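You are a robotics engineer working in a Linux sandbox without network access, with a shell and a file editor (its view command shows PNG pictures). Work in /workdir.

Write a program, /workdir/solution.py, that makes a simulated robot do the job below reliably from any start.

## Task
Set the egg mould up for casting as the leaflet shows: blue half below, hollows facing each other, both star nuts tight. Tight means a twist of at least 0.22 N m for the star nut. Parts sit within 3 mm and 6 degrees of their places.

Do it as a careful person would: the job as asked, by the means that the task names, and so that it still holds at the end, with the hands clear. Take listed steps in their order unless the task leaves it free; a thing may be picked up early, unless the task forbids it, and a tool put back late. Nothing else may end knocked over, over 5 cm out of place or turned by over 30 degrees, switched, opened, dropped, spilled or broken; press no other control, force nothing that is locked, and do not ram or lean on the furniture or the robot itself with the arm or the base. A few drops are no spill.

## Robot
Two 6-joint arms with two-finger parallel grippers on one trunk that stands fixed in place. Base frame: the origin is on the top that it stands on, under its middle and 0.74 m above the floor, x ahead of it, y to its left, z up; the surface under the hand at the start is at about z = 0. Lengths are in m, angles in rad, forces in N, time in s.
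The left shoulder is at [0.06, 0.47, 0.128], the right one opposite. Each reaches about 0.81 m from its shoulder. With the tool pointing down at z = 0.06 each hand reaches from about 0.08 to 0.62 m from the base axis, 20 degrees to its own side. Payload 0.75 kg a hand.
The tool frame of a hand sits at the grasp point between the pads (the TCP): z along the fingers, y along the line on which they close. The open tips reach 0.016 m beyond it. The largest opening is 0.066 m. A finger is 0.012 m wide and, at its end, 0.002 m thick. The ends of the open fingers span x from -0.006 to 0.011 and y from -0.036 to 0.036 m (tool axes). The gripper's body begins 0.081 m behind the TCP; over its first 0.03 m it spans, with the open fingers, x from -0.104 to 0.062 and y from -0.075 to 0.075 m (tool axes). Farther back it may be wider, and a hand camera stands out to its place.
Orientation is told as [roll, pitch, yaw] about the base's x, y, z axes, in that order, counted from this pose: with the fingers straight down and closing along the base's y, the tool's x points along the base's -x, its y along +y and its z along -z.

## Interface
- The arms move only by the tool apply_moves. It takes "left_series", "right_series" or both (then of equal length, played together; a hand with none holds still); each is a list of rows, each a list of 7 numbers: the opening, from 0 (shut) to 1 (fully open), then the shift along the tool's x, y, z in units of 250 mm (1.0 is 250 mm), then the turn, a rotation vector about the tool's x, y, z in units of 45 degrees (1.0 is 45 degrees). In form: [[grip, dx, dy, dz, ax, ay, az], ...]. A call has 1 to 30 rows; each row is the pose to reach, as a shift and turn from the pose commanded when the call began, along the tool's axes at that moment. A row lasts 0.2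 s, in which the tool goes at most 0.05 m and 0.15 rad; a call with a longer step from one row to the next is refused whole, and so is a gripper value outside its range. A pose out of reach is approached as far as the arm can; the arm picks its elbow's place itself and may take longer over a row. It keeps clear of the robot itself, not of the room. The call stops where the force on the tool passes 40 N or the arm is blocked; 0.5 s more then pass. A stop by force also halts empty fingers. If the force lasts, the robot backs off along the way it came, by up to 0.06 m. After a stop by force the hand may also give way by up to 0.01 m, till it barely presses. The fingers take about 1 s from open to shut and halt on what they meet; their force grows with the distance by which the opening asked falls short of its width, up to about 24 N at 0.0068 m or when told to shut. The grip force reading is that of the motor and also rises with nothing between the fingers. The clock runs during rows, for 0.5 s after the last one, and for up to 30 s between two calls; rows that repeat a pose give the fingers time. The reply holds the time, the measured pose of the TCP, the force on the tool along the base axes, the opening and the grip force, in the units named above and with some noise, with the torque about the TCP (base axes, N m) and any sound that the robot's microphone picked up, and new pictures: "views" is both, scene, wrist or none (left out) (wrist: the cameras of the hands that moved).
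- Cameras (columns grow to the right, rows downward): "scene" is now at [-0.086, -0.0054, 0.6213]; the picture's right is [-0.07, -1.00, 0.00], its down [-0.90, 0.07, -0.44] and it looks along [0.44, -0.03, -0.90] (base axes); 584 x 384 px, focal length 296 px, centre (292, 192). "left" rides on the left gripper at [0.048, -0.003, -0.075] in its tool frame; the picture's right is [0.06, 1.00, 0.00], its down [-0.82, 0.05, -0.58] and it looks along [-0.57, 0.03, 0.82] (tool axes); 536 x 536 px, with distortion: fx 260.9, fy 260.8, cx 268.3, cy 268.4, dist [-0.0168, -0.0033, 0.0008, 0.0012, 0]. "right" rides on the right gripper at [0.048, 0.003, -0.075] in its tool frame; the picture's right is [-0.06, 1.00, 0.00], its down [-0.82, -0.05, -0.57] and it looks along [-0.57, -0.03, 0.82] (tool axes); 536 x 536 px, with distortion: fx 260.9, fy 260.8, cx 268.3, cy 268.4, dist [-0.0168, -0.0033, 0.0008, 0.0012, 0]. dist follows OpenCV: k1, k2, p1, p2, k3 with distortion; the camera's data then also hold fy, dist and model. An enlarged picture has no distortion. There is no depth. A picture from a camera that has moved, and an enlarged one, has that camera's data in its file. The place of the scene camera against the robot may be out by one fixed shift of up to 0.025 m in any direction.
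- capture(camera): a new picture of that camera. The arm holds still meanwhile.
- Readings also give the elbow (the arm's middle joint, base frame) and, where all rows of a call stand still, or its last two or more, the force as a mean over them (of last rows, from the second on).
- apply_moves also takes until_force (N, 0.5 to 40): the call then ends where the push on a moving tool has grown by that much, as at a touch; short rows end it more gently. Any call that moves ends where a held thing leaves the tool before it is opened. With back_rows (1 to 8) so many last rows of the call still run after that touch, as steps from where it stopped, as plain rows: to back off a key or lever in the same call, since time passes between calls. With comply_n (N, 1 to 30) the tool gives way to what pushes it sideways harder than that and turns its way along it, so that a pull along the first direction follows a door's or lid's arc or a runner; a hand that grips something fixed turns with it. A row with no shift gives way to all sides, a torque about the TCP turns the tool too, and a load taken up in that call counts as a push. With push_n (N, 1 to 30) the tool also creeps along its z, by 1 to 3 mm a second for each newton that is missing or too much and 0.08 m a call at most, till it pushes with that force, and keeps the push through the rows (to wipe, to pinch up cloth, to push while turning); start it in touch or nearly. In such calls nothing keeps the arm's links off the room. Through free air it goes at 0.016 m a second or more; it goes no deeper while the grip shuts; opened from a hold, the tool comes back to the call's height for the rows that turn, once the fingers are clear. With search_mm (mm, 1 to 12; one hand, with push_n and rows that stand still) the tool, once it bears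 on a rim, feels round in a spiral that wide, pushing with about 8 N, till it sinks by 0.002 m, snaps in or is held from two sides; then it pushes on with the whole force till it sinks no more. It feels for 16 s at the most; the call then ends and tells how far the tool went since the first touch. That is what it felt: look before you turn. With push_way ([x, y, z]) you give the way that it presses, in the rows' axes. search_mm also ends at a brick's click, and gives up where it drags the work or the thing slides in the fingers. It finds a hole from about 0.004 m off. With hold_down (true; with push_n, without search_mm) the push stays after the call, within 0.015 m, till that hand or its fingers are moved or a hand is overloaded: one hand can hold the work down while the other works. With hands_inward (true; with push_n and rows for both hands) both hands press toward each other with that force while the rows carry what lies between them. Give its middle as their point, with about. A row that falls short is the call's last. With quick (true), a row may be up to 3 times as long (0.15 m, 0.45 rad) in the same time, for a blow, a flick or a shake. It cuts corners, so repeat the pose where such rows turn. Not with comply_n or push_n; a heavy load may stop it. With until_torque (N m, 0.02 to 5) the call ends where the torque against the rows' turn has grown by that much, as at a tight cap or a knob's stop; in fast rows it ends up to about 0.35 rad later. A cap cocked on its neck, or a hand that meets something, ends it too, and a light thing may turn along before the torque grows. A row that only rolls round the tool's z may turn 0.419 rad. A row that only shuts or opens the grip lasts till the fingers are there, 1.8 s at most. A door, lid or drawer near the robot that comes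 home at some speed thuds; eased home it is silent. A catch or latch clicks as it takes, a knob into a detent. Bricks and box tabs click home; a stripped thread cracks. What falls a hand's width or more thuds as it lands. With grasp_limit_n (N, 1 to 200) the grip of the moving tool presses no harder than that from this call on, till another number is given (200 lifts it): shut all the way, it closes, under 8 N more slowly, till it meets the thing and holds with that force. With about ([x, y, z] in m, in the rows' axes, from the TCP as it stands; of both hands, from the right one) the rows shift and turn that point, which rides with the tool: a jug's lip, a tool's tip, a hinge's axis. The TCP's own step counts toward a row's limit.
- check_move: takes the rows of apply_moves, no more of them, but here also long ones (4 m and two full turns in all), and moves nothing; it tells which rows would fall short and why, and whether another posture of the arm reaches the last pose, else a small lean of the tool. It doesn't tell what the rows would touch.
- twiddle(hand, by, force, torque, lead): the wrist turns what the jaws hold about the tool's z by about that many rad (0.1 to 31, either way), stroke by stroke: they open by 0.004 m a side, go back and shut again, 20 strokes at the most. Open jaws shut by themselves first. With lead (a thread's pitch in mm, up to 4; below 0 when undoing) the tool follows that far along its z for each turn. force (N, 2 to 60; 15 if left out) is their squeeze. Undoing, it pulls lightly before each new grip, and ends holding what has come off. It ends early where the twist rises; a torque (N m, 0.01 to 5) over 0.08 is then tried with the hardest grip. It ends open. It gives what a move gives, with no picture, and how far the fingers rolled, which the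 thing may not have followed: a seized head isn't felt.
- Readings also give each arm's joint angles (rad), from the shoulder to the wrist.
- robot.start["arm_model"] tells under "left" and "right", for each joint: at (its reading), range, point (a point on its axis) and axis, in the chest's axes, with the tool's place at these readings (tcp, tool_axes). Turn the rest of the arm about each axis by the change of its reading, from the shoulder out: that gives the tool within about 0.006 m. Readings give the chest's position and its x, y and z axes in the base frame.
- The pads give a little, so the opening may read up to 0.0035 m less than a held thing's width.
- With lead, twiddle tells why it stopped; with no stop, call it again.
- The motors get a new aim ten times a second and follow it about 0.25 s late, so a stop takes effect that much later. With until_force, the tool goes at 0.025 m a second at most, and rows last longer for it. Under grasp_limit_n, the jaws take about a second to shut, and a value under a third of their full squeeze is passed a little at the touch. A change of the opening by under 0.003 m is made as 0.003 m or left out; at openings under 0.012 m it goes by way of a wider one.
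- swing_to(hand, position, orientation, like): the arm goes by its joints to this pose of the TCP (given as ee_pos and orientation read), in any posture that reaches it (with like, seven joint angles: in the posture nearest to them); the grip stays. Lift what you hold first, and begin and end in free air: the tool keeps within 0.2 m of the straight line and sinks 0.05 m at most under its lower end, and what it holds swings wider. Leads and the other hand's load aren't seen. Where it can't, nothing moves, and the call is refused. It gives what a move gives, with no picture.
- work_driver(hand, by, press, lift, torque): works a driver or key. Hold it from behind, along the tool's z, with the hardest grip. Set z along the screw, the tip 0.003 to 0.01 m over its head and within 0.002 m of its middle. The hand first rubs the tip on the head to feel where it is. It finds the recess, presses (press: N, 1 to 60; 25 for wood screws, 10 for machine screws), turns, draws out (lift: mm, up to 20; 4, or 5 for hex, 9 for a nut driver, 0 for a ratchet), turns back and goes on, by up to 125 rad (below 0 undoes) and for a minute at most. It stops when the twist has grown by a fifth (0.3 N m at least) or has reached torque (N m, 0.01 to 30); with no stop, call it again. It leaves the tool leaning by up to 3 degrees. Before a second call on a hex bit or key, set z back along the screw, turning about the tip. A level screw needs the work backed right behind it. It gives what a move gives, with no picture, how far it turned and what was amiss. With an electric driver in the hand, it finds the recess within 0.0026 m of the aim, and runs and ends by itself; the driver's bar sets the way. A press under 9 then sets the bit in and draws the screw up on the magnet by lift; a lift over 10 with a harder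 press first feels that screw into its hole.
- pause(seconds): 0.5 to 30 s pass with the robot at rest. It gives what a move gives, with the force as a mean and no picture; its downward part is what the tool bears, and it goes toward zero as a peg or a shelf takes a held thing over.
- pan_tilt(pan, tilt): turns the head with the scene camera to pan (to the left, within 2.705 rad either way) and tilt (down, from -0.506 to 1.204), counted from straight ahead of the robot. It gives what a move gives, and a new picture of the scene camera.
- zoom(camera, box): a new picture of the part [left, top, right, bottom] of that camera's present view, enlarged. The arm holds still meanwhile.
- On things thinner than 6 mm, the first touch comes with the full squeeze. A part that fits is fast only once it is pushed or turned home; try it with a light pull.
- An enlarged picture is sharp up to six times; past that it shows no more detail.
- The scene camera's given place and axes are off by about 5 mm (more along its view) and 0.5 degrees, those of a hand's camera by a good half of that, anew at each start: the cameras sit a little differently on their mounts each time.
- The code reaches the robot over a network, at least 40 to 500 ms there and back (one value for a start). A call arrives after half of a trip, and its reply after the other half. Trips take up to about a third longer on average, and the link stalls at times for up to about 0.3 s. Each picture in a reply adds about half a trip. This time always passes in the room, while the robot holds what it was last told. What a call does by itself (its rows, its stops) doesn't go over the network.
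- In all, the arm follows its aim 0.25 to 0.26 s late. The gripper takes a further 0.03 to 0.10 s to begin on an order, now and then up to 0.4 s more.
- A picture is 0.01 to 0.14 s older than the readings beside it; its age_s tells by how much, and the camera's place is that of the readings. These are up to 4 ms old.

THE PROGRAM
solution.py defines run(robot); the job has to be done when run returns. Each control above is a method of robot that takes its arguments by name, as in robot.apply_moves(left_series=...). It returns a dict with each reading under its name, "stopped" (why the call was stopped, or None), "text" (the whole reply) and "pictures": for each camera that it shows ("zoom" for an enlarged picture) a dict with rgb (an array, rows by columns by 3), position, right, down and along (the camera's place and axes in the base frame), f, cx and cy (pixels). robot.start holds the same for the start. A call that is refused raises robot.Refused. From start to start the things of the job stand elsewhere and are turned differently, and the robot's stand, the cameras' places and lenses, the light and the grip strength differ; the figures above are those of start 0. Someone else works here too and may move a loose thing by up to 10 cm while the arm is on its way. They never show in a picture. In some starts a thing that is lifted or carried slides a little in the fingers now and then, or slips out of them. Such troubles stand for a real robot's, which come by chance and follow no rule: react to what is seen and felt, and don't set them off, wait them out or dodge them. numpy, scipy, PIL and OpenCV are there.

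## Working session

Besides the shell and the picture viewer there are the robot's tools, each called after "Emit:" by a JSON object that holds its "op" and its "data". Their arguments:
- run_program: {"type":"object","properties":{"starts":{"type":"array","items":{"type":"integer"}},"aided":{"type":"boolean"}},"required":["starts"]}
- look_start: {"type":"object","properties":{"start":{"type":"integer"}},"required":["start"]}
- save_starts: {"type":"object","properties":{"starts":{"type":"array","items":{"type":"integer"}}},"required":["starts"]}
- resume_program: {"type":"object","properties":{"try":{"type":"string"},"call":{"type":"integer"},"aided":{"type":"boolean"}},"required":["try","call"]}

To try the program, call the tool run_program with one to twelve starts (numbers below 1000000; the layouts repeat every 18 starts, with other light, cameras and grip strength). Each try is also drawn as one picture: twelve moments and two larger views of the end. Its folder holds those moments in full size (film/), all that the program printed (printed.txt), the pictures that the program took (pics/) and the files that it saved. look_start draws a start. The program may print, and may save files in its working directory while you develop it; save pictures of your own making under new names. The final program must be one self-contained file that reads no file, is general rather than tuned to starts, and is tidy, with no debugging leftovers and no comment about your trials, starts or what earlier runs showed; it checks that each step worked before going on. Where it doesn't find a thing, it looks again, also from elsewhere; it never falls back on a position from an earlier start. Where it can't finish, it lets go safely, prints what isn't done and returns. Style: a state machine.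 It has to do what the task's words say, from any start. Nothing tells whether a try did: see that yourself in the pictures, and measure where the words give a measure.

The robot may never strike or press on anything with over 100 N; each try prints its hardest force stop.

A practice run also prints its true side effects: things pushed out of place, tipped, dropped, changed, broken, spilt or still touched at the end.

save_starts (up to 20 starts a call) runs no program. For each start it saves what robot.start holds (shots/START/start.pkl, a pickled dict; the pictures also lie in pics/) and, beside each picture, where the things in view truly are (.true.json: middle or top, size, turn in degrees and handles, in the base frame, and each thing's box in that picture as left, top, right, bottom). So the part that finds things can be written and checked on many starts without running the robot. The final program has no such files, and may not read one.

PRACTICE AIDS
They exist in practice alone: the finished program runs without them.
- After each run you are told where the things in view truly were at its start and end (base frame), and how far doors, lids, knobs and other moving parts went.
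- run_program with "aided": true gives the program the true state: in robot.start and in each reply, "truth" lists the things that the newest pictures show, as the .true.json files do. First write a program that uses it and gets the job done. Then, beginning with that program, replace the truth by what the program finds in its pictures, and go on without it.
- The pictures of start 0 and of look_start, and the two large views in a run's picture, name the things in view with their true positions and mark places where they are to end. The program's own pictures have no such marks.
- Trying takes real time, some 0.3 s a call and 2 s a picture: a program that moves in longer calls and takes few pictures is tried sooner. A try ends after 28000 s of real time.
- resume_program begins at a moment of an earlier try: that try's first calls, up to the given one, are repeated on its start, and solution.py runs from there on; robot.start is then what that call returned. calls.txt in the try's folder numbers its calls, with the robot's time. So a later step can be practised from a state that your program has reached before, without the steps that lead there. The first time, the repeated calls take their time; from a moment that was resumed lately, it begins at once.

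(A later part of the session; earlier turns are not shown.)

```bash
cd /workdir && cat src/g_arm.py && cat src/i_plan.py
```

```text
# ---------------------------------------------------------------- an arm

BLADE = np.array([(8.9, 0, 16.4), (-1.1, -0.2, 15.5), (8.9, 1, 16.4), (-1.1, 1, 15.5), (19, 27, -38), (-21, 27, -38),
                  (19, 5.5, -38), (-23.4, 6.1, -45), (-23, 7.5, -61), (-23, 27, -61), (19, 6, -61), (19, 27, -61)]) * MM
KNUCKLE = np.array([(x, y, z) for y in (5, 27) for x, z in
                    ((19, -40), (27, -46), (29, -52), (27, -59), (15, -80), (-20, -80), (-20, -60))]) * MM
FINGER_LINES = np.array([(8.88, 0.19, 16.33), (-1.1, -0.17, 15.46), (-23.45, 6.17, -45), (16.37, 20.02, -24)]) * MM
FINGER_HULLS = [(Hull(corners * (1, side, 1)), side) for corners in (BLADE, KNUCKLE) for side in (1, -1)]


class Trouble(Exception):
    """A step did not work."""


def unwound(rows):
    """The rows with their turns counted on past a half turn."""
    for last, row in zip(rows, rows[1:]):
        turn = np.array(row[4:])
        row[4:] = min(turn, turn - 8 * unit(turn), key=lambda t: norm(t - last[4:])).tolist()
    return rows


class Arm:
    """Moves one arm against the friction of its joints and keeps track of where its hand truly is."""

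    LOCAL = doubt(2.0, 2.0, 0.7, 0.7)       # the part of the reading's error that changes with the posture
    STIFFNESS = 850.0                       # N/m, up and down

    def __init__(self, robot, hand, belief):
        self.robot, self.hand, self.belief = robot, hand, belief
        self.chain = Chain(robot.start["arm_model"][hand], robot.start["chest position"])
        self.fixed, self.local = Error(belief, doubt(4, 4, 3, 3)), Error(belief, self.LOCAL)
        self.take(robot.start)
        self.lose_aim()
        self.seen_at, self.width = self.q, FULL_OPENING
        self.mount = inv(self.read) @ View(robot.start["pictures"][hand]).given
        self.mount_known, self.load = False, None

    def take(self, reply):
        R = Rotation.from_euler("xyz", reply[self.hand + "_orientation"]).as_matrix() @ DOWN
        self.read = pose(reply[self.hand + "_ee_pos"], R)
        self.q, self.opening = self.chain.joints(self.read), reply[self.hand + "_opening"]
        return reply

    # -- true and read poses

    def likeness(self, q):
        return np.exp(-0.5 * np.sum(np.square((q - self.seen_at) / (0.6, 0.6, 0.8, 1.0, 1.0, 1.5))))

    def error(self, q):
        return self.fixed.value() + self.likeness(q) * self.local.value()

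    def tool(self):
        return nudge(self.read, self.error(self.q))

    def joints(self, T):
        """The joint readings at which the tool truly has the pose T."""
        return self.chain.joints(nudge(T, -self.error(self.chain.joints(T))))

    def room(self, tools):
        error, read = self.fixed.value(), tools.copy()
        read[..., :3, :3] = rot(-error[3:]) @ tools[..., :3, :3]
        read[..., :3, 3] -= error[:3]
        return self.chain.room(self.chain.joints(read))

    # -- friction

    def friction(self, q):
        """How far the aim must lie from each joint to bear its weight, and how much farther to make it slide."""
        _, wrist, T = self.chain.links(q)
        out = norm((0.75 * wrist + 0.25 * T[:3, 3] - self.chain.shoulder)[:2])
        return (np.array([0, 7.3 - 57 * out, -7.5, 0, -1.5, 0]) * 1e-3,
                np.array([2.3, 29.5 * out, 6.8, 2.4, 3.0, 2.4]) * 1e-3)

    def rest_aim(self, q):
        return self.chain.tool(q + self.friction(q)[0])

    def row(self, T):
        step = inv(self.aim) @ T
        return np.r_[self.width / FULL_OPENING, step[:3, 3] / 0.25, rotvec(step[:3, :3]) / (np.pi / 4)].tolist()

    def rows(self, aims):
        """Aims as rows from the present aim, with rows put in where a step is too long."""
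        rows = []
        for last, T in zip([self.aim] + aims, aims):
            d = gap(T, last)
            count = int(max(norm(d[:3]) / 0.047, norm(d[3:]) / 0.143)) + 1
            rows += [self.row(nudge(last, d * (k + 1) / count)) for k in range(count)]
        return unwound(rows)

    def send(self, aims):
        """Plays the aims in as many calls as they need; gives the reason if one is stopped."""
        while aims:
            count = len(aims)
            while len(rows := self.rows(aims[:count])) > 30:
                count -= 1
            reply = self.take(self.robot.apply_moves(**{self.hand + "_series": rows}))
            if reply["stopped"]:
                self.lose_aim()
                return reply["stopped"]
            self.aim, aims = aims[count - 1], aims[count:]

    def play(self, path, press=False):
        """Goes through the joint angles. Unless it is to press, it then eases off to where friction holds it still."""
        aims, lead, last = [], np.zeros(6), self.q
        for q in path:
            sag, band = self.friction(q)
            moving = np.abs(q - last) > 4e-4
            lead, last = np.where(moving, np.sign(q - last), lead), np.where(moving, q, last)
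            aims.append(self.chain.tool(q + sag + lead * band))
        aims += aims[-1:] if press else aims[-1:] * 2 + [self.rest_aim(path[-1])]
        stopped = self.send(aims)
        if stopped:
            raise Trouble(f"the {self.hand} arm was stopped: {stopped}")
        if not press:
            self.landings += 1
            self.aim = nudge(self.aim, gap(self.read, self.chain.tool(path[-1])) * max(1 / self.landings, 0.15))

    def lose_aim(self):
        """After a move that the robot steered itself, the aim is learnt anew from where the next moves land."""
        self.aim, self.landings = self.rest_aim(self.q), 0

    def line(self, T, step=0.02, press=False):
        """Goes straight to the true pose T."""
        start = self.tool()
        d = gap(T, start)
        count = int(max(norm(d[:3]) / step, norm(d[3:]) / (4 * step))) + 1
        path = [self.joints(nudge(start, d * (k + 1) / count)) for k in range(count)]
        if self.chain.room(np.array(path)).min() < min(0, self.chain.room(self.q) - 0.01):
            raise Trouble(f"a move is out of the {self.hand} arm's reach")
        self.play(path, press)

    def push(self, force, rows=2, **more):
        """Lets the robot press straight down with that force."""
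        way = (-UP @ self.tool()[:3, :3]).tolist()
        reply = self.take(self.robot.apply_moves(**{self.hand + "_series": [self.row(self.aim)] * rows},
                                                 push_n=force, push_way=way, **more))
        self.lose_aim()
        self.aim = shifted(self.aim, -UP * force / self.STIFFNESS)
        return reply

    def can_follow(self, path):
        """Asks the robot whether the arm gets through the joint angles without meeting the robot itself."""
        picks = np.unique(np.linspace(len(path) - 1, 0, 30).astype(int))
        reply = self.robot.check_move(**{self.hand + "_series": unwound([self.row(self.chain.tool(path[k])) for k in picks])})
        return not any("fall short" in key for key in reply)

    def miss(self, T, points):
        """How far points of the tool are from where the pose T would have them, sideways and in height."""
        d = carry(self.tool(), points) - carry(T, points)
        return norm(d[:, :2]).max(), np.abs(d[:, 2]).max()

    def settle(self, T, points, across, up=2 * MM, tries=4):
        for _ in range(tries):
            sideways, height = self.miss(T, points)
            if sideways < across and height < up:
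                break
            self.line(T)

    def fingers(self, width):
        self.width = float(np.clip(width, 0, FULL_OPENING))
        return self.send([self.aim])

    # -- the hand's camera

    def eye(self):
        view = View(self.robot.capture(camera=self.hand)["pictures"][self.hand])
        if not self.mount_known and self.load is None:
            self.calibrate(view)
        keep = self.likeness(self.q)
        self.belief.derive(self.local, nudge(ORIGIN, keep * self.local.value()),
                           (1 - keep ** 2) * self.LOCAL + doubt(0.3, 0.3, 0.08, 0.08), [(self.local, keep * np.eye(6))])
        self.seen_at = self.q
        blockers = [(hull, inv(self.mount) @ pose((0, side * self.opening / 2, 0)), 1.5 * MM) for hull, side in FINGER_HULLS]
        return Eye(view, self.read, [self.fixed, self.local], self, blockers)

    def calibrate(self, view):
        """Finds how the camera sits on the hand from the fingers' edges in its picture."""
        corners = [(FINGER_LINES + (0, self.opening / 2, 0)) * (1, side, 1) for side in (1, -1)]
        body = [(Wire([c[list(ends)] for c in corners for ends in ((0, 1), (1, 2), (0, 3))]), ORIGIN)]
        guess = inv(self.mount)
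        J = lever(np.zeros(3), guess[:3, 3])
        fit = Fit([view], body, guess, J @ doubt(3, 3, 0.3, 0.3) @ J.T)
        if fit.support > 0.5:
            self.mount, self.mount_known = inv(fit.pose), fit.support > 0.7


# ---------------------------------------------------------------- choosing grips and ways

def lattice(low, high):
    sides = [np.linspace(a, b, int(np.ceil((b - a) / 15)) + 1) for a, b in zip(low, high)]
    return np.stack(np.meshgrid(*sides), -1).reshape(-1, 3) * MM


PALM = np.vstack([lattice((-15, -72, -102), (15, 72, -84)), lattice((43, -15, -92), (59, 15, -78)),
                  lattice((-101, -22, -152), (-58, 22, -111)), lattice((-30, -32, -197), (30, 32, -108))])
FINGER = np.array([(x, y, z) for z in range(16, -81, -8)
                   for x in np.linspace(np.interp(z, (-45, 16), (-23, -1)), np.interp(z, (-52, -24, 16), (29, 17, 9)), 4)
                   for y in (np.interp(z, (-38, 16), (5, 0)), np.interp(z, (-38, 16), (27, 2)))]) * MM
RISE = 45 * MM          # a hand comes down on a thing, and lifts it, by this much


def hand_shape(width):
    """Balls that fill the hand at an opening: their middles in the tool's axes, and their radii."""
    finger = FINGER + (0, width / 2, 0)
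    girth = np.interp(FINGER[:, 2], (-0.04, 0.008), (4 * MM, 0))
    return np.vstack([finger, finger * (1, -1, 1), PALM]), np.r_[girth, girth, np.full(len(PALM), 9 * MM)]


def levelled(kind, T):
    """A round thing's pose, spun about its axis so that its y lies level."""
    if kind.folds or abs(T[2, 2]) > 0.99:
        return T
    return T @ flat(0, 0, np.arctan2(-T[2, 1], -T[2, 0]))


class Stance:
    """An arm's tool at a thing: the thing's turn about its own axis, the opening to come with, and the cost."""

    def __init__(self, arm=None, grip=None, turn=None, tool=None, width=0.0, cost=np.inf):
        self.arm, self.grip, self.turn, self.tool, self.width, self.cost = arm, grip, turn, tool, width, cost


class Site:
    """A pose at which a thing is taken up or put down. Knows the best stance there for each arm and grip."""

    def __init__(self, planner, thing, T, rise=RISE, give=0.0):
        """rise: how far the way up from it has to be free; give: how much tighter than true it may seem."""
        self.planner, self.thing, self.pose, self.rise, self.give, self.known = planner, thing, T, rise, give, {}

    def stance(self, arm, grip):
        if (arm, grip) not in self.known:
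            self.known[arm, grip] = self.best(arm, grip, grip.tool)
        return self.known[arm, grip]

    def best(self, arm, grip, hold):
        """hold: the tool's pose in the thing's axes."""
        turns = self.thing.kind.turns
        tools = self.pose @ turns @ hold
        room = np.minimum(arm.room(tools), arm.room(pose(UP * self.rise) @ tools))
        lean = np.arccos(np.clip(-tools[:, 2, 2], -1, 1))
        costs = (lean / 0.75) ** 2 + 1.5 * np.clip(1 - room / 0.35, 0, 1) ** 2 + 10 * tools[:, 2, 1] ** 2
        costs[(room < 0.06) | (lean > 62 * DEG) | (np.abs(tools[:, 2, 1]) > 0.55)] = np.inf
        for other, T, penalty in self.planner.shunned:
            costs[(other is arm) & (norm((tools - T)[:, :3] @ (0, 0.1, -0.1, 1)) < 0.025)] += penalty
        costs[costs > 12] = np.inf
        best = Stance()
        for k in np.argsort(costs):
            for spare, extra in ((14 * MM, 0.0), (7 * MM, 0.5)):
                if costs[k] + extra < best.cost:
                    width = min(grip.width + spare, FULL_OPENING)
                    cost = costs[k] + extra + self.crowding(tools[k], width)
                    best = min(best, Stance(arm, grip, turns[k], tools[k], width, cost), key=lambda s: s.cost)
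        return best

    def crowding(self, tool, width):
        points, girth = hand_shape(width)
        points = carry(tool, points)
        if (points[:, 2] - girth).min() < -0.5 * MM - self.give:
            return np.inf
        swept = np.vstack([points + UP * h for h in (0, 0.4 * self.rise, self.rise)])
        room = self.planner.bench.clearances(swept, np.tile(girth, 3), [self.thing])
        return np.inf if room.min() < -self.give else np.square(np.clip(1 - room / (8 * MM), 0, 1)).sum()


class Planner:
    """Finds how a thing gets to its seat: in one go, or by way of a spot on the table where it is taken anew."""

    def __init__(self, bench):
        self.bench, self.shunned = bench, []

    def leg(self, start, end, final):
        """The cheapest way from one site to another: its cost and the stance to take the thing with."""
        best = (np.inf, None)
        for arm in self.bench.arms:
            for grip in start.thing.kind.grips:
                if (grip.final or not final) and grip.cost + start.stance(arm, grip).cost < best[0]:
                    cost = grip.cost + start.stance(arm, grip).cost + end.stance(arm, grip).cost
                    best = min(best, (cost, start.stance(arm, grip)), key=lambda b: b[0])
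        return best

    def start(self, thing):
        """The site where the thing lies."""
        thing.pose = levelled(thing.kind, thing.pose)
        sunk = -self.bench.headroom(thing.pose, thing.kind, [thing])
        return Site(self, thing, thing.pose, give=np.clip(sunk, 0, 3 * MM))

    def spots(self, thing):
        return [spot for rest in thing.kind.rests if not is_propped(rest) for spot in self.spots_for(thing, rest)]

    def spots_for(self, thing, rest, count=24):
        """Free spots on the table for the thing, the roomiest and the nearest to both arms first."""
        kind, found = thing.kind, []
        headings = [0] if len(kind.turns) > 2 and rest[2, 2] > 0.99 else range(0, 360 // max(1, kind.folds), 30)
        free = np.ones(GRID.shape[:2], np.uint8)
        for other in self.bench.things:
            if other.found and not other.arm and other is not thing:
                corners = (carry(other.pose, other.kind.points)[:, 1::-1] - GRID[0, 0, ::-1]) / CELL
                cv2.fillConvexPoly(free, cv2.convexHull(corners.astype(np.int32)), 0)
        room = cv2.distanceTransform(free & self.bench.bare, cv2.DIST_L2, 3) * CELL
        for x in np.arange(0.08, 0.46, 0.02):
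            for y in np.arange(-0.36, 0.37, 0.02):
                for heading in headings:
                    T = flat(x, y, heading * DEG) @ rest
                    cells = np.round((carry(T, kind.points[::3])[:, :2] - GRID[0, 0]) / CELL).astype(int)
                    least = room[tuple(cells.clip(0, np.array(room.shape) - 1).T)].min()
                    if least > 15 * MM:
                        found.append((np.hypot(x - 0.17, y) - 6 * min(least, 0.04), T))
        chosen = []
        for _, T in sorted(found, key=lambda f: f[0]):
            if len(chosen) < count and all(norm(gap(T, other) * (1, 1, 1, 0, 0, 0.1)) > 0.05 for other in chosen):
                chosen.append(T)
        return [Site(self, thing, T) for T in chosen]

    def route(self, start, seat):
        """The cost, the stance to take the thing with and the site to bring it to."""
        best = (*self.leg(start, seat, True), seat)
        if best[0] > 3.5:
            for spot in self.spots(start.thing):
                cost, stance = self.leg(start, spot, False)
                if cost + 3 < best[0]:
                    best = min(best, (cost + 3 + self.leg(spot, seat, True)[0], stance, spot), key=lambda b: b[0])
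        return best

    def lookout(self, point):
        """An arm, and its tool's pose from which its camera looks down on the point; None if there is none."""
        points, girth = hand_shape(FULL_OPENING)
        found = []
        for arm in self.bench.arms:
            for lean in (20, 0, -20):
                for heading in range(0, 360, 30):
                    R = rot((0, 0, heading * DEG)) @ rot((0, lean * DEG, 0)) @ DOWN
                    T = pose(point - R @ carry(arm.mount, (0, -0.05, 0.27)), R)
                    if arm.room(T) > 0.15 and self.bench.clearances(carry(T, points), girth).min() > 0.02 and T[2, 3] > 0.07:
                        found.append((lean / 40 + min(arm.room(T), 0.5), arm, T))
        return max(found, key=lambda f: f[0])[1:] if found else None

    def way(self, arm, goal):
        """Joint angles from where the arm is to the goal, lifted no more than keeps the hand and its load clear."""
        points, girth = hand_shape(max(arm.width, arm.opening))
        if arm.load:
            load = carry(arm.load.pose, arm.load.kind.points[::2])
            points, girth = np.vstack([points, load]), np.r_[girth, np.zeros(len(load))]

        def room(q):
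            p = carry(nudge(arm.chain.tool(q), arm.fixed.value()), points)
            return min(self.bench.clearances(p, girth).min(), (p[:, 2] - girth).min())

        ends = [(arm.chain.tool(q)[:3, 3], room(q)) for q in (arm.q, goal)]
        best = (-np.inf, None)
        for lift in (0, 0.08, 0.16, 0.25, 0.35, 0.5):
            up = np.array([0, -lift, 0, 0, 0, 0])
            knots = [arm.q, arm.q + up, goal + up, goal] if lift else [arm.q, goal]
            path = [q for a, b in zip(knots[:-1], knots[1:]) for q in arm.chain.between(a, b)]
            spare = min(room(q) - min(20 * MM, *(r - 2 * MM + 0.2 * norm(arm.chain.tool(q)[:3, 3] - p) for p, r in ends))
                        for q in path)
            best = max(best, (spare, path), key=lambda b: b[0])
            if spare >= 0:
                break
        if best[0] < -12 * MM:
            raise Trouble(f"the {arm.hand} arm has no free way")
        return best[1]
```

```bash
cd /workdir && cat src/h_bench.py
```

```text
# ---------------------------------------------------------------- the bench and the things on it

MAST = Lathe([(52, 0), (52, 8), (44, 9), (44, 25), (27, 26), (27, 110)], rings=[])
SHOULDER = Lathe([(107, 0), (107, 10), (84, 11), (84, 150), (60, 200)], rings=[])
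TABLE = (-0.03, 0, 0), (0.3, 0.15, 0.08)
CELL = 2 * MM
GRID = np.dstack(np.meshgrid(np.arange(-0.06, 0.68, CELL), np.arange(-0.66, 0.6, CELL), indexing="ij"))


def stitch(pictures):
    """One view from enlarged pictures that were taken from one place."""
    f = pictures[0]["f"]
    low = np.min([np.array([-p["cx"], -p["cy"]]) * f / p["f"] for p in pictures], 0)
    high = np.max([(p["rgb"].shape[1::-1] - np.array([p["cx"], p["cy"]])) * f / p["f"] for p in pictures], 0)
    size = np.round(high - low).astype(int)
    canvas = np.zeros((size[1], size[0], 3), np.uint8)
    for p in pictures:
        k = f / p["f"]
        M = np.array([[k, 0, -low[0] - 0.5 - k * (p["cx"] - 0.5)], [0, k, -low[1] - 0.5 - k * (p["cy"] - 0.5)]])
        cv2.warpAffine(np.ascontiguousarray(p["rgb"][..., :3]), M, tuple(size), canvas, cv2.INTER_CUBIC, cv2.BORDER_TRANSPARENT)
    return View({**pictures[0], "rgb": canvas, "cx": -low[0], "cy": -low[1]})


class Plan:
    """A picture as seen from straight above, with colours counted against the table's."""

    def __init__(self, eye, table, earlier=None):
        self.eye, self.earlier = eye, earlier
        light = np.log(eye.view.smooth + 6)
        pixels = self.pixels(0)
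        self.inside = eye.view.within(pixels, 2)
        table = table & self.inside & (pixels[..., 1] < eye.view.size[1] * (0.5 if eye.arm else 1))
        if not table.any():
            raise Trouble("the table is not in sight")
        r, g, b = (light - np.median(sample(light, pixels)[table], 0)).transpose(2, 0, 1)
        self.tones = np.dstack([(r + g + b) / 3, r - b, g - (r + b) / 2])

    def pixels(self, level):
        return self.eye.view.project(carry(inv(self.eye.place()), np.dstack([GRID, np.full(GRID.shape[:2], level)])))

    def likeness(self, colour, level):
        """How well each cell matches the colour. Bright steel has none: it is what has changed, or is not table."""
        if colour is None and self.earlier is None:
            return self.inside - self.likeness(TABLE, level)
        tones = sample(self.tones, self.pixels(level))
        if colour is None:
            off = np.square(0.12 / (norm(tones - sample(self.earlier.tones, self.earlier.pixels(level))) + 1e-3))
        else:
            off = np.square((tones - colour[0]) / colour[1]).sum(-1)
        return (self.inside / (1 + off ** 3)).astype(np.float32)

    def spots(self, kind, rest, count):
        """Where the kind's colour fills its outline best: (score, x, y, heading)."""
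        face = carry(rest, [kind.face.low, kind.face.high])
        standing = rest[2, 2] > 0.9
        level = face[1, 2] - 0.5 * MM if standing else face[:, 2].mean()
        like = self.likeness(kind.colour, level)
        apart = int((0.5 * level + 4 * MM) / CELL)
        half = int(norm(kind.face.high - kind.face.low) / 2 / CELL) + apart + 5
        patch = np.dstack(np.meshgrid(*[np.arange(-half, half + 1) * CELL] * 2, [level], indexing="ij")).reshape(-1, 3)
        headings = np.arange(0, np.pi, 2.5 / half) if isinstance(kind.face, Slab) or kind is GUIDE else [0.0]
        best, turn = np.zeros_like(like), np.zeros_like(like)
        for a in headings:
            inside = kind.face.distance(carry(inv(flat(0, 0, a) @ rest), patch)).reshape(2 * half + 1, -1) < 0
            away = cv2.distanceTransform(np.uint8(~inside), cv2.DIST_L2, 3)
            ring = (away > apart) & (away <= apart + 4)
            score = cv2.filter2D(like, -1, np.float32(inside / inside.sum() - ring / ring.sum()), borderType=cv2.BORDER_CONSTANT)
            best, turn = np.maximum(best, score), np.where(score > best, a, turn)
        for _ in range(count):
            i, j = np.unravel_index(best.argmax(), best.shape)
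            if best[i, j] > 0.2:
                yield best[i, j], *GRID[i, j], turn[i, j]
            local = (GRID - GRID[i, j]) @ rot((0, 0, turn[i, j]))[:2, :2]
            best[(np.abs(local) < np.abs(carry(rest, kind.face.points)[:, :2]).max(0) + 8 * MM).all(-1)] = 0


class Bench:
    """Finds the things, keeps their poses up to date, and tells how near a hand comes to them."""

    STOCK = (BLUE, PINK, BASE, LEAFLET, BLOCK, PLATE, JACKET, JACKET, GUIDE, GUIDE,
             SPOUT, SPOUT, SPACER, SPACER, NUT, NUT, CORE, CORE)
    CREEP = doubt(0.1, 0.1, 0.15, 0.1)      # how a thing moves in the fingers between two looks, and how it may slide
    SLIDE = spread(6 * MM, 0.1 * MM, 6 * MM, 0.3 * DEG, 5 * DEG, 0.3 * DEG)

    def __init__(self, robot):
        self.robot, self.belief = robot, Belief()
        self.arms = [Arm(robot, hand, self.belief) for hand in HANDS]
        self.head = Error(self.belief, doubt(13, 20, 0.7, 0.7))
        self.things = [Thing(self.belief, kind) for kind in self.STOCK]
        self.base, self.block, self.leaflet = (self.all(kind)[0] for kind in (BASE, BLOCK, LEAFLET))
        self.bare, self.first, self.mirages = np.zeros(GRID.shape[:2], bool), None, []

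    def all(self, kind):
        return [thing for thing in self.things if thing.kind is kind]

    # -- single things in a picture

    def fit(self, eye, thing, slack=None):
        """Fits the thing in the picture, allowing for what is not known and for the slack in its pose."""
        guess, links = eye.sight(thing)
        prior = 1.5 * self.belief.variance(links) + thing.about_middle(doubt(0.5, 0.5, 0.2, 0.2), guess)
        if slack is not None:
            prior += links[0][1] @ thing.about_middle(slack) @ links[0][1].T
        return Fit([eye.view], thing.body(), guess, prior, eye.in_front(thing, guess, self.things))

    def riders(self, thing):
        return [t for t in self.things if t.seat and thing is self.base]

    def loosen(self, thing, slack):
        self.belief.loosen(thing, thing.about_middle(slack), self.riders(thing))

    def accept(self, eye, thing, fit, slack=None):
        if slack is not None:
            self.loosen(thing, slack)
        noise = thing.about_middle(doubt(0.08, 0.15, 0.05, 0.03), fit.guess)
        depth = carry(fit.guess, thing.kind.middle) * 0.2 * MM / thing.kind.face.high[1]    # blur makes things look wider
        noise[:3, :3] += np.outer(depth, depth)
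        self.belief.absorb(eye.sight(thing)[1], noise, fit)

    def observe(self, eye, thing, slack=None, jump=None, least=0.45):
        """Updates the thing's pose from the picture; false if it does not show there.

        jump: a wider slack, which holds only if the thing then fits clearly better.
        """
        fit = self.fit(eye, thing, slack)
        if jump is not None and fit.support < 0.92:
            wide = self.fit(eye, thing, jump)
            if wide.support > fit.support + 0.07 and wide.evidence() > fit.evidence() + 4 and wide.surprise < 3.2:
                fit, slack = wide, jump
        seen = bool(fit.support > least and fit.count >= 16 and fit.surprise < 5)
        if seen:
            self.accept(eye, thing, fit, slack)
        return seen

    def find_spin(self, eye, nut, slack):
        """Turns the nut's pose about its axis to where its lobes fit the picture best."""
        start, fits = nut.pose, []
        for turn in range(-24, 25, 12):
            nut.pose = start @ flat(0, 0, turn * DEG)
            fits.append((self.fit(eye, nut, slack).support, turn))
        nut.pose = start @ flat(0, 0, max(fits)[1] * DEG)

    def anchor(self, eye, things):
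        """Fits the things as one, so that no small piece of a thing misleads a camera whose place is vague."""
        guess, links = eye.sight(things[0])
        body = [(solid, inv(guess) @ eye.sight(t)[0]) for t in things for solid, _ in t.kind.body]
        blockers = eye.blockers + [(solid, eye.sight(t)[0], 1.5 * MM) for t in self.things if t.arm for solid, _ in t.kind.body]
        for slack in (doubt(0.3, 0.3, 0.1, 0.1), doubt(6, 6, 2, 2)):
            prior = self.belief.variance(links) + links[-1][1] @ slack @ links[-1][1].T
            fit = Fit([eye.view], body, guess, 1.5 * prior + doubt(0.7, 0.7, 0.2, 0.2), blockers)
            if fit.support > 0.5 and fit.count >= 25:
                self.belief.loosen(eye.errors[-1], slack)
                self.belief.absorb(links, doubt(1, 1, 0.5, 0.5), fit)
                return True
        return False

    def look(self, arm, focus=None, slack=None, jump=None):
        """Updates all that is near the arm's camera, large things first, and gives those that showed."""
        eye = arm.eye()
        near = sorted((t for t in self.things if t.found and not t.arm and t.kind is not LEAFLET
                       and (t is focus or norm(t.middle() - arm.tool()[:3, 3]) < 0.12 + t.kind.radius)),
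                      key=lambda t: -t.kind.radius)
        seen = [arm.load] if arm.load and self.observe(eye, arm.load, self.CREEP, self.SLIDE) else []
        loose = [t for t in near if not t.seat and t is not self.base]
        if near and (self.anchor(eye, near) or 0 < len(loose) < len(near) and self.anchor(eye, loose)):
            for t in near:
                if t is focus and t.kind is NUT and slack is not None:
                    self.find_spin(eye, t, slack)
                usual = None if t.seat else doubt(0.3, 0, 0, 0.1)
                if self.observe(eye, t, *((slack, jump) if t is focus else (usual,))):
                    seen.append(t)
        return seen

    # -- into the hand and out of it

    def take_up(self, arm, thing, T, grip):
        """The shut fingers have centred the thing, which lay at T, and set it square between them."""
        hold = inv(T) @ arm.tool()
        pinch = carry(grip.tool, grip.pinch)
        R = inv(hold)[:3, :3]
        across = R @ grip.tool[:3, 1]
        R = rot(np.cross(across, (0, 1, 0))) @ R
        held = pose(carry(inv(hold), pinch) * (1, 0, 1) - R @ pinch, R)
        J = lever(carry(held, pinch), held[:3, 3])
        self.belief.derive(thing, held, J @ spread(1.2 * MM, 0.3 * MM, 1.2 * MM, 1.5 * DEG, 2 * DEG, 1 * DEG) @ J.T)
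        thing.arm, arm.load = arm, thing

    def attach(self, thing, T, host):
        self.belief.derive(thing, T, thing.about_middle(doubt(0.4, 0.4, 0.4, 0.3), T), [(host, lever(host.pose[:3, 3], T[:3, 3]))])

    def lay_down(self, thing, T, seat=None):
        if seat:
            self.attach(thing, T, *self.all(seat.host))
            seat.thing = thing
        else:
            self.belief.derive(thing, T, thing.about_middle(doubt(3, 0.2, 0.5, 4), T))
        if thing.arm:
            thing.arm.load = None
        thing.arm, thing.seat = None, seat

    def unseat(self, thing):
        if thing.seat:
            thing.seat.thing, thing.seat.stops, thing.seat = None, 0, None

    def lose(self, thing):
        """The thing is no longer where it was; most likely it has fallen straight down."""
        self.unseat(thing)
        self.lay_down(thing, shifted(thing.place(), -UP * self.fall(thing)))
        thing.found, thing.hints = False, [(thing.pose, doubt(6, 4, 6, 6))]

    # -- the whole table from the head

    def head_eye(self, points, zoom):
        """One view of all the points, put together from pictures that are enlarged so many times."""
        whole = View(self.robot.pan_tilt(pan=0.0, tilt=0.95)["pictures"]["scene"])
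        self.belief.loosen(self.head, doubt(0.3, 0.3, 0.1, 0.1))
        corners = whole.project(carry(inv(nudge(whole.given, self.head.value())), points))
        size = (whole.size / zoom).astype(int)
        low, high = np.clip(corners.min(0), 0, whole.size - size), np.minimum(corners.max(0), whole.size)
        starts = [np.linspace(a, b - n, max(1, int(np.ceil((b - a) / n)))).astype(int) for a, b, n in zip(low, high, size)]
        view = stitch([self.robot.zoom(camera="scene", box=[int(v) for v in (x, y, *size + (x, y))])["pictures"]["zoom"]
                       for x in starts[0] for y in starts[1]])
        return Eye(view, view.given, [self.head])

    def suppose(self, eye, thing, T, cov):
        """Puts the thing where the picture suggests; an error in the camera's place slides it along the table."""
        ray = T[:3, 3] - eye.place()[:3, 3]
        slide = np.diag([1.0, 1, 1, 0, 0, 1])
        slide[:3, 2] -= ray / ray[2]
        J = slide @ lever(eye.pivot, T[:3, 3])
        if self.riders(thing) and T[:3, 0] @ thing.pose[:3, 0] < 0:
            T = T @ flat(0, 0, np.pi)
        moved = T @ inv(thing.pose)
        self.belief.derive(thing, T, thing.about_middle(cov, T), [(error, J) for error in eye.errors])
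        for rider in self.riders(thing):
            self.attach(rider, moved @ rider.pose, thing)

    def guesses(self, plan, kind, fallen):
        """Poses that a thing of this kind may have, each with its covariance and its score for colour.

        fallen: those on top of other things or leaning on them, rather than those on the table or in the block.
        """
        if kind is GUIDE and not fallen:
            for y in (-27, 27) if self.block.found else ():
                yield self.block.pose @ pose(np.array([-68, y, 4]) * MM), doubt(0.7, 0.5, 1.2, 0), 1.0
            return
        camera = plan.eye.place()[:3, 3]
        own = [t for thing in self.all(kind) if not thing.seat for t in [thing] + self.riders(thing)]
        for rest in kind.rests:
            standing, propped = rest[2, 2] > 0.99, is_propped(rest)
            turns = {0: [0], 1: [0, 180], 2: [0], 6: [0, 15, 30, 45]}[kind.folds] if standing or kind is GUIDE else range(0, 360, 20)
            cov = doubt(3, 2 if propped else 0.2, 7 if propped else 0.15 if standing else 1.5, 8 if len(turns) > 2 else 2)
            for score, x, y, heading in plan.spots(kind, rest, 3 + self.STOCK.count(kind)):
                if any(hidden(solid, carry(inv(T), [(x, y, 0.01)]), carry(inv(T), camera), 0)[0] for solid, T in self.fixtures()):
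                    continue
                score = min(1.0, 2 * score)
                for T in (flat(x, y, heading + turn * DEG) @ rest for turn in turns):
                    room = self.clearances(carry(T, kind.points), ignore=own).min()
                    if fallen and room < -2 * MM and not propped:
                        ray = (camera - T[:3, 3]) / camera[2]
                        while self.headroom(T, kind, own) < -2 * MM:
                            T = shifted(T, ray * 3 * MM)
                        yield T, doubt(4, 6, 6, 6), 0.9 * score
                    elif (not fallen or kind is GUIDE) and room > -8 * MM and (room < 6 * MM or not propped):
                        if kind is not LEAFLET or T[0, 1] > 0.7:
                            yield T, cov, score

    def locate(self, eye, thing, guesses):
        """Takes the guess that fits the picture best and that no other thing of the kind has taken."""
        face = (thing.kind.face.low + thing.kind.face.high) / 2
        taken = [carry(other.place(), face) for other in self.all(thing.kind) if other.found]
        best, last = (0.0, None, None), thing.pose
        for T, cov, colour in guesses:
            colour *= 0.7 ** sum(kind is thing.kind and norm(carry(T, kind.middle) - p) < 0.02 for kind, p in self.mirages)
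            if colour > best[0] and all(norm(carry(T, face) - c) > 12 * MM for c in taken):
                self.suppose(eye, thing, T, cov)
                fit = self.fit(eye, thing)
                score = colour * fit.support * fit.count / (fit.count + 10) * (1 - 0.02 * fit.surprise ** 2)
                best = max(best, (score, T, cov), key=lambda b: b[0])
        if best[0] > 0.35:
            self.suppose(eye, thing, *best[1:])
            thing.found = self.observe(eye, thing)
        if thing.found:
            thing.hints = []
        else:
            self.suppose(eye, thing, last, doubt(3, 0.2, 0.5, 4))
        return best[0]

    def seek(self, plan):
        """Seeks the things that are not found; those that the hands have lost may lie anywhere."""
        for kind in dict.fromkeys(thing.kind for thing in self.things if not thing.found and not thing.seat):
            missing = [thing for thing in self.all(kind) if not thing.found and not thing.seat]
            guesses = list(self.guesses(plan, kind, False))
            if kind.grips and self.first:
                guesses += self.guesses(plan, kind, True)
            for thing in missing:
                self.locate(plan.eye, thing, guesses + [(T, cov, 0.8) for T, cov in thing.hints])

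    def survey(self, eye):
        """Confirms each loose thing where it was, and seeks those that are not there."""
        plan = Plan(eye, (np.abs(GRID - (0.3, 0)) < (0.22, 0.35)).all(-1), self.first)
        for thing in self.things:
            if thing.found and not thing.arm and not thing.seat:
                thing.found = self.observe(eye, thing, doubt(1.5, 0.1, 0.1, 1), least=0.55) or thing is self.leaflet
        self.seek(plan)
        self.first = self.first or plan
        self.bare = cv2.medianBlur(np.uint8(plan.likeness(TABLE, 0) > 0.5), 7) > 0

    def scan(self, arm):
        """Seeks the things that are not found with a hand's camera."""
        eye = arm.eye()
        known = [t for t in self.things if t.found and not t.arm and t is not self.leaflet]
        if known:
            self.anchor(eye, known)
        self.seek(Plan(eye, self.bare))

    # -- obstacles

    def fixtures(self):
        found = [(MAST, ORIGIN)] + [(SHOULDER, flat(*arm.chain.shoulder[:2])) for arm in self.arms]
        return found + [(LEAFLET_STAND, self.leaflet.pose)] * self.leaflet.found

    def clearances(self, points, girth=0.0, ignore=()):
        """The distances, up to 3 cm, from balls round the points to each thing and fixture."""
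        girth, found = np.broadcast_to(girth, len(points)), [0.03]
        things = [(t.kind, t.pose) for t in self.things if t.found and not t.arm and t not in ignore]
        for solid, T in self.fixtures() + things:
            p = carry(inv(T), points)
            near = (np.maximum(solid.low - p, p - solid.high).max(1) - girth) < 0.03
            if near.any():
                found.append((solid.distance(p[near]) - girth[near]).min())
        return np.array(found)

    def headroom(self, T, kind, ignore):
        """How far a thing of the kind at T would be from the table and from all else."""
        points = carry(T, kind.points)
        return min(points[:, 2].min(), self.clearances(points, ignore=ignore).min())

    def fall(self, thing):
        """How far the thing is above what lies under it."""
        drop = 0.0
        while self.headroom(shifted(thing.place(), -UP * drop), thing.kind, [thing]) > 1.5 * MM:
            drop += MM
        return drop
```

```bash
cd /workdir && cat src/j_job.py
```

```text
# ---------------------------------------------------------------- the job

PITCH = 1.25 * MM
TIGHT = 0.3                             # N m, with a margin over the 0.22 asked for
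PATIENCE = 30                           # troubles before the job is given up
MOVED = doubt(10, 0.2, 0.2, 6)          # how far a loose thing is sought round its place
AMISS = doubt(4, 4, 4, 4)               # and one that has been put down
TURNED = doubt(0.2, 0.4, 0.2, 6)        # the slack in the pose of a nut on its stud
LOOKOUTS = [np.array([x, y, 0]) for x in (0.08, 0.27, 0.46) for y in (-0.45, -0.15, 0.15, 0.45)]


class Seat:
    """Where a part belongs, in mm along the base and above its underside.

    entry: the height of the part's underside at which it begins to engage; play: how far off it may be there;
    host: the part whose place decides where exactly that is.
    """

    def __init__(self, kind, x, z, entry, play, host=BASE):
        self.kind, self.host, self.thing = kind, host, None
        self.offset, self.depth, self.play = np.array([x, 0, z]) * MM, (entry - z) * MM, play * MM
        self.stops = 0      # how many times in a row a nut here has stood the full twist

    def done(self):
        return self.thing is not None and (self.kind is not NUT or self.stops >= 2)


def leaflet_steps():
    """The seats in the leaflet's order; those of one step may be filled either way round."""
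    def pair(kind, x, *more):
        return [Seat(kind, side * x, *more) for side in (-1, 1)]

    return [pair(GUIDE, 74, 8, 20, 1.5), [Seat(BLUE, 0, 20, 60, 1.3)], [Seat(PINK, 0, 42, 60, 1.3)],
            [Seat(JACKET, 0, 20, 64, 0.9, PINK)], [Seat(JACKET, 0, 41, 64, 0.9, PINK)], [Seat(PLATE, 0, 64, 98, 1.3)],
            pair(SPACER, 118, 74, 98, 1.5), pair(NUT, 118, 83, 98, 1.2), pair(CORE, 53, 44, 74, 1.3, PLATE),
            pair(SPOUT, 24, 58, 74, 1.0, PLATE)]


class Job:
    """The state machine. Each state does one thing, checks it, and returns the next state."""

    def __init__(self, robot):
        self.robot, self.bench = robot, Bench(robot)
        self.planner, self.steps = Planner(self.bench), leaflet_steps()
        self.arm = self.thing = self.stance = self.seat = self.site = self.lookouts = None
        self.troubles = self.rounds = self.tries = 0
        self.inspected = False

    def run(self):
        state = self.survey
        while state:
            try:
                state = state()
            except (Trouble, self.robot.Refused, ValueError, cv2.error) as trouble:
                print(f"{state.__name__}: {trouble}")
                self.troubles += 1
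                if state == self.leave:
                    state = self.report
                else:
                    state = self.recover if self.troubles < PATIENCE + 3 else self.leave

    # -- seats and what is in them

    def open_step(self):
        return next((step for step in self.steps if not all(seat.done() for seat in step)), [])

    def exposed(self):
        """The filled seats whose parts nothing holds down."""
        filled = [[seat for seat in step if seat.thing] for step in self.steps if any(seat.thing for seat in step)]
        return [seat for step in filled for seat in step if step is filled[-1] or seat.kind is CORE]

    def seat_pose(self, seat):
        host, = self.bench.all(seat.host)
        along = host.pose if host.pose[:3, 0] @ self.bench.base.pose[:3, 0] > 0 else host.pose @ flat(0, 0, np.pi)
        return along @ pose(seat.offset - (host.seat.offset if host.seat else 0))

    def seat_site(self, thing, seat):
        return Site(self.planner, thing, self.seat_pose(seat), seat.depth + 20 * MM)

    def in_place(self, thing, seat):
        """Whether the thing sits in the seat; a nut does so anywhere on its stud."""
        T = inv(self.seat_pose(seat)) @ thing.place()
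        off = carry(T, thing.kind.middle) - thing.kind.middle
        if thing.kind is NUT:
            return norm(off[:2]) < 5 * MM and off[2] < seat.depth
        ends = carry(T, thing.kind.feet)
        return (norm(off[:2]) < 2.5 * MM and np.ptp(ends[:, 1]) < 5 * MM and np.abs(ends[:, 2]).max() < 3 * MM
                and T[2, 2] > np.cos(5.5 * DEG))

    def take_stock(self):
        """Counts a part as seated if it is seen in its place, however it got there, and as loose if it is not."""
        for seat in self.exposed():
            if not self.in_place(seat.thing, seat):
                print(f"the {seat.kind.name} is not in its place")
                self.bench.unseat(seat.thing)
        for seat in self.open_step():
            for thing in self.bench.all(seat.kind):
                if thing.found and not (thing.seat or thing.arm or seat.thing) and self.in_place(thing, seat):
                    self.bench.lay_down(thing, thing.pose, seat)

    # -- the thing in hand

    def goal(self):
        """Where the held thing is to be put."""
        return (self.seat_pose(self.seat) if self.seat else self.site.pose) @ self.stance.turn

    def tool_for(self, rise):
        """The tool's pose that has the held thing that much above its goal."""
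        return shifted(self.goal() @ inv(self.thing.pose), UP * rise)

    def grip_pose(self, rise=0.0):
        return shifted(self.thing.pose @ self.stance.turn @ self.stance.grip.tool, UP * rise)

    def height(self):
        """How far the part's underside is above its seat, at its highest."""
        return carry(inv(self.seat_pose(self.seat)) @ self.thing.place(), self.thing.kind.feet)[:, 2].max()

    def holding(self):
        return -4.5 * MM < self.arm.opening - self.stance.grip.width < 5 * MM

    def check_hold(self):
        if not self.holding():
            raise Trouble(f"the {self.thing.kind.name} is not between the fingers")

    # -- moves that several states share

    def travel(self, arm, T, then=None):
        """Takes the tool through free air to T, if the robot agrees to that and to the pose that is to follow."""
        path = self.planner.way(arm, arm.joints(T))
        if then is not None and not arm.can_follow(path + [arm.joints(then)]):
            self.planner.shunned.append((arm, then, 5.0))
            return False
        arm.play(path)
        return True

    def park(self, *arms):
        for arm in arms:
            home = pose((0.26, 0.48 * np.sign(arm.chain.shoulder[1]), 0.3), DOWN)
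            if norm(arm.read[:3, 3] - home[:3, 3]) > 0.03:
                self.travel(arm, home)

    def take_turn(self, arm):
        self.arm = arm
        self.park(*(other for other in self.bench.arms if other is not arm))

    def lift(self, arm, height):
        """Goes straight up, as far as the arm reaches."""
        tops = [shifted(arm.tool(), UP * height * share) for share in (1, 0.7, 0.4)]
        for top in [T for T in tops if arm.chain.room(arm.joints(T)) > 0][:1]:
            arm.line(top, 0.015)

    def lower(self, height):
        """Presses on down to that height over the seat and gives how far short of it the part stays."""
        self.arm.line(self.tool_for(height), 0.004, press=True)
        self.check_hold()
        return self.height() - height

    def watch(self, slack=None, jump=None):
        """Looks at the thing with the hand's camera; if it is not there, the same look is not relied on again."""
        thing = self.thing
        if thing not in self.bench.look(self.arm, thing, slack, jump):
            self.planner.shunned.append((self.arm, self.stance.tool, 2.0))
            if not thing.seat:
                self.bench.mirages.append((thing.kind, thing.middle()))
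                self.bench.lose(thing)
            raise Trouble(f"the {thing.kind.name} is not where it was")

    def twist(self, turns):
        """Turns the nut on by so many turns; true if it got tight before."""
        arm, nut = self.arm, self.thing
        reply = arm.take(self.robot.twiddle(hand=arm.hand, by=float(2 * np.pi * turns), lead=PITCH / MM, torque=TIGHT))
        arm.lose_aim()
        arm.width = arm.opening
        nut.pose = shifted(nut.pose, -UP * PITCH * reply["fingers rolled"] / (2 * np.pi))
        self.bench.loosen(self.bench.base, doubt(2, 0, 0, 1))
        return "torque" in (reply["stopped"] or "")

    # -- states: finding out what is to be done next

    def survey(self):
        self.park(*self.bench.arms)
        self.bench.survey(self.bench.head_eye(np.pad(GRID[::20, ::20].reshape(-1, 2), ((0, 0), (0, 1))), 8 / 3))
        return self.inspect if self.exposed() and self.bench.base.found else self.choose

    def inspect(self):
        """Looks closely at the mould from the head."""
        bench = self.bench
        self.park(*bench.arms)
        eye = bench.head_eye(carry(bench.base.pose, lattice((-165, -70, 0), (165, 70, 120))), 4.5)
        if not bench.anchor(eye, [bench.base] + bench.riders(bench.base)):
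            raise Trouble("the mould is not where it was")
        for seat in self.exposed():
            if not bench.observe(eye, seat.thing, None, AMISS, least=0.35):
                print(f"the {seat.kind.name} is not to be seen in its place")
                bench.lose(seat.thing)
        self.inspected = True
        return self.choose

    def search(self):
        """Looks again with the head, then with the hands from place to place, nearest to where the thing was first."""
        if self.lookouts is None:
            self.lookouts = sorted(LOOKOUTS, key=lambda point: -norm(point - self.thing.middle()))
            return self.survey
        if not self.lookouts:
            self.lookouts, self.bench.mirages = None, []
            self.troubles += PATIENCE // 2 - 1
            raise Trouble(f"no {self.thing.kind.name} is to be found")
        lookout = self.planner.lookout(self.lookouts.pop())
        if lookout:
            arm, T = lookout
            self.take_turn(arm)
            arm.width = FULL_OPENING
            if self.travel(arm, T, T):
                self.bench.scan(arm)
        return self.choose

    def choose(self):
        bench = self.bench
        if self.arm and self.arm.load:
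            return self.reroute
        self.take_stock()
        step = self.open_step()
        if not step:
            return self.report if self.inspected else self.inspect
        if self.troubles >= PATIENCE or self.rounds >= 100:
            return self.leave
        seats, things = [seat for seat in step if not seat.thing], [t for t in bench.all(step[0].kind) if not t.seat]
        if not bench.base.found or seats and not any(thing.found for thing in things):
            self.thing = things[0] if bench.base.found else bench.base
            return self.search
        self.lookouts, self.tries = None, 0
        if seats:
            self.choose_part([thing for thing in things if thing.found], seats)
        else:
            self.choose_nut(step)
        return self.approach

    def choose_part(self, things, seats):
        routes = {}
        for thing in things:
            start = self.planner.start(thing)
            for seat in seats:
                site = self.seat_site(thing, seat)
                routes[thing, seat] = (*self.planner.route(start, site), site)

        def total(pair):
            rest = [route[0] for (thing, seat), route in routes.items() if thing is not pair[0] and seat is not pair[1]]
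            return routes[pair][0] + 0.99 * min(min(rest, default=0), 20)

        self.thing, seat = min(routes, key=total)
        cost, stance, self.site, site = routes[self.thing, seat]
        if not np.isfinite(cost):
            self.bench.mirages.append((self.thing.kind, self.thing.middle()))
            self.bench.lose(self.thing)
            raise Trouble(f"no hand gets the {self.thing.kind.name} to its place")
        self.stance, self.seat = stance, seat if self.site is site else None

    def choose_nut(self, seats):
        """The nuts come down by turns, since one alone would lever the plate up at its other end."""
        self.seat = max(seats, key=lambda seat: (not seat.stops, seat is not self.seat, -seat.stops))
        self.thing = self.seat.thing
        site = Site(self.planner, self.thing, self.thing.pose)
        self.stance = min((site.stance(arm, NUT.grips[0]) for arm in self.bench.arms), key=lambda s: s.cost)
        if self.stance.arm is None:
            raise Trouble("no hand gets to the star nut")

    def reroute(self):
        """Finds anew where the held thing can go: into a seat while there are tries left, else onto the table."""
        thing, grip, planner = self.thing, self.stance.grip, self.planner
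        self.tries += 2
        hopeful = grip.final and self.tries <= 6 and self.troubles < PATIENCE and self.bench.base.found
        as_held = pose(R=DOWN) @ thing.pose
        as_held = shifted(as_held, -UP * carry(as_held, thing.kind.points)[:, 2].min())
        for options in ([(seat, self.seat_site(thing, seat)) for seat in self.open_step()
                         if hopeful and seat.kind is thing.kind and not seat.thing],
                        [(None, spot) for spot in planner.spots(thing)],
                        [(None, spot) for spot in planner.spots_for(thing, as_held)]):
            costs = [site.best(self.arm, grip, inv(thing.pose)).cost for _, site in options]
            if np.isfinite(costs).any():
                self.seat, self.site = options[np.argmin(costs)]
                return self.carry_over
        return self.leave

    # -- states: taking a thing

    def approach(self):
        arm, thing = self.stance.arm, self.thing
        self.take_turn(arm)
        self.rounds, self.inspected, arm.width = self.rounds + 1, False, self.stance.width
        if not self.travel(arm, self.grip_pose(RISE), self.grip_pose()):
            return self.choose
        planned = thing.middle()
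        self.watch(*((TURNED, AMISS) if thing.seat else (doubt(2, 0.2, 0.2, 2), MOVED)))
        return self.descend if norm(thing.middle() - planned) < 20 * MM else self.choose

    def descend(self):
        arm = self.arm
        tips = [(0.004, side * arm.width / 2, TIP) for side in (-1, 1)]
        jump = None if self.thing.seat else MOVED
        arm.line(self.grip_pose(24 * MM))
        self.watch(None, jump)
        arm.settle(self.grip_pose(22 * MM), tips, 1.5 * MM, 4 * MM)
        arm.line(self.grip_pose(), 0.01)
        self.watch(None, jump)
        if max(arm.miss(self.grip_pose(), tips)) > 6 * MM:
            raise Trouble(f"the fingers did not get round the {self.thing.kind.name}")
        arm.settle(self.grip_pose(), tips, (0.6 if self.thing.seat else 1.0) * MM, 1.2 * MM, 3)
        return self.screw if self.thing.seat else self.grasp

    def grasp(self):
        arm, thing = self.arm, self.thing
        arm.fingers(0)
        self.check_hold()
        self.bench.take_up(arm, thing, thing.pose @ self.stance.turn, self.stance.grip)
        self.lift(arm, RISE)
        self.check_hold()
        self.bench.look(arm)
        return self.carry_over

    def carry_over(self):
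        stance = self.site.best(self.arm, self.stance.grip, inv(self.thing.pose))
        if stance.arm is None:
            return self.reroute
        self.stance = stance
        if not self.travel(self.arm, self.tool_for(self.site.rise), self.tool_for(0)):
            return self.carry_over
        return self.align if self.seat else self.put_down

    # -- states: putting it down

    def put_down(self):
        self.bench.look(self.arm)
        self.arm.line(self.tool_for(8 * MM))
        self.check_hold()
        self.arm.line(self.tool_for(-3 * MM), 0.004)
        return self.release

    def align(self):
        arm, seat = self.arm, self.seat
        for rise in (10 * MM, 5 * MM, 4 * MM, 4 * MM, 4 * MM):
            self.check_hold()
            if not any(t.seat or t is self.bench.base for t in self.bench.look(arm)):
                raise Trouble("the base is not in sight")
            T, feet = self.tool_for(seat.depth + rise), carry(self.thing.pose, self.thing.kind.feet)
            sideways, height = arm.miss(T, feet)
            if rise < 5 * MM and sideways < 0.6 * seat.play and height < 2.5 * MM:
                break
            arm.line(T)
            arm.settle(T, feet, 0.6 * seat.play, 2 * MM, 3)
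        return self.insert

    def insert(self):
        arm, seat = self.arm, self.seat
        self.tries += 1
        if self.lower(seat.depth - 8 * MM) > 2.8 * MM:
            arm.push(10, search_mm=4)
            self.check_hold()
            self.bench.loosen(self.bench.base, doubt(1, 0, 0, 0.5))
            if self.height() > max(seat.depth - 6 * MM, 3 * MM):
                return self.back_off
        return self.start_nut if seat.kind is NUT else self.push_home

    def push_home(self):
        """Presses past the seat; a part that seems to follow all the way has given in the fingers instead."""
        for height in np.linspace(self.height(), -7 * MM, int(max(self.height(), 0) / (20 * MM)) + 2)[1:]:
            if self.lower(height) > 5 * MM and height > 0:
                self.arm.push(12, rows=10)
        return self.release if -5.5 * MM < self.height() < 3 * MM else self.back_off

    def back_off(self):
        self.arm.line(self.tool_for(self.seat.depth + 12 * MM), 0.01)
        if self.tries > 3:
            raise Trouble(f"the {self.thing.kind.name} does not go in")
        return self.align

    def start_nut(self):
        self.arm.play([self.arm.q])
        self.bench.lay_down(self.thing, shifted(self.goal(), UP * self.height()), self.seat)
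        self.twist(2.0)
        return self.withdraw

    def screw(self):
        tight = self.twist(np.clip((self.height() - 0.6 * MM) / PITCH, 0.8, 2.4))
        self.seat.stops = self.seat.stops + 1 if tight else 0
        return self.withdraw

    def release(self):
        self.arm.play([self.arm.q])
        self.arm.fingers(self.stance.width)
        self.bench.lay_down(self.thing, self.goal(), self.seat)
        return self.withdraw

    def withdraw(self):
        self.lift(self.arm, 35 * MM)
        self.watch(TURNED if self.thing.kind is NUT and self.seat else None, AMISS)
        return self.choose

    # -- states: after trouble, and at the end

    def recover(self):
        """Makes sure what is in the hand, frees it from its surroundings, and has the table looked over."""
        arm, thing = self.arm, self.thing
        if arm and arm.load:
            arm.fingers(0)
            if not self.holding():
                self.bench.lose(thing)
                if self.seat:
                    thing.hints.append((self.seat_pose(self.seat), doubt(1.5, 3, 2, 2)))
        if arm and not arm.load and arm.width < MM and arm.opening > 3 * MM:
            arm.fingers(arm.opening + 14 * MM)
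        if arm and arm.read[2, 3] < 0.2:
            self.lift(arm, 55 * MM)
        return self.survey

    def leave(self):
        """Gives up: lowers what is still held onto what is under it, lets go, and gets out of the way."""
        arm = self.arm
        if arm and arm.load:
            arm.line(shifted(arm.tool(), -UP * self.bench.fall(arm.load)), 0.01)
            arm.fingers(FULL_OPENING)
            self.bench.lose(arm.load)
            self.lift(arm, RISE)
        self.park(*self.bench.arms)
        return self.report

    def report(self):
        left = [seat for step in self.steps for seat in step if not seat.done()]
        for seat in left:
            print(f"Not done: a {seat.kind.name} is not {'tight' if seat.thing else 'in its place'}.")
        if not left:
            print("The mould is set up.")


def run(robot):
    Job(robot).run()
```

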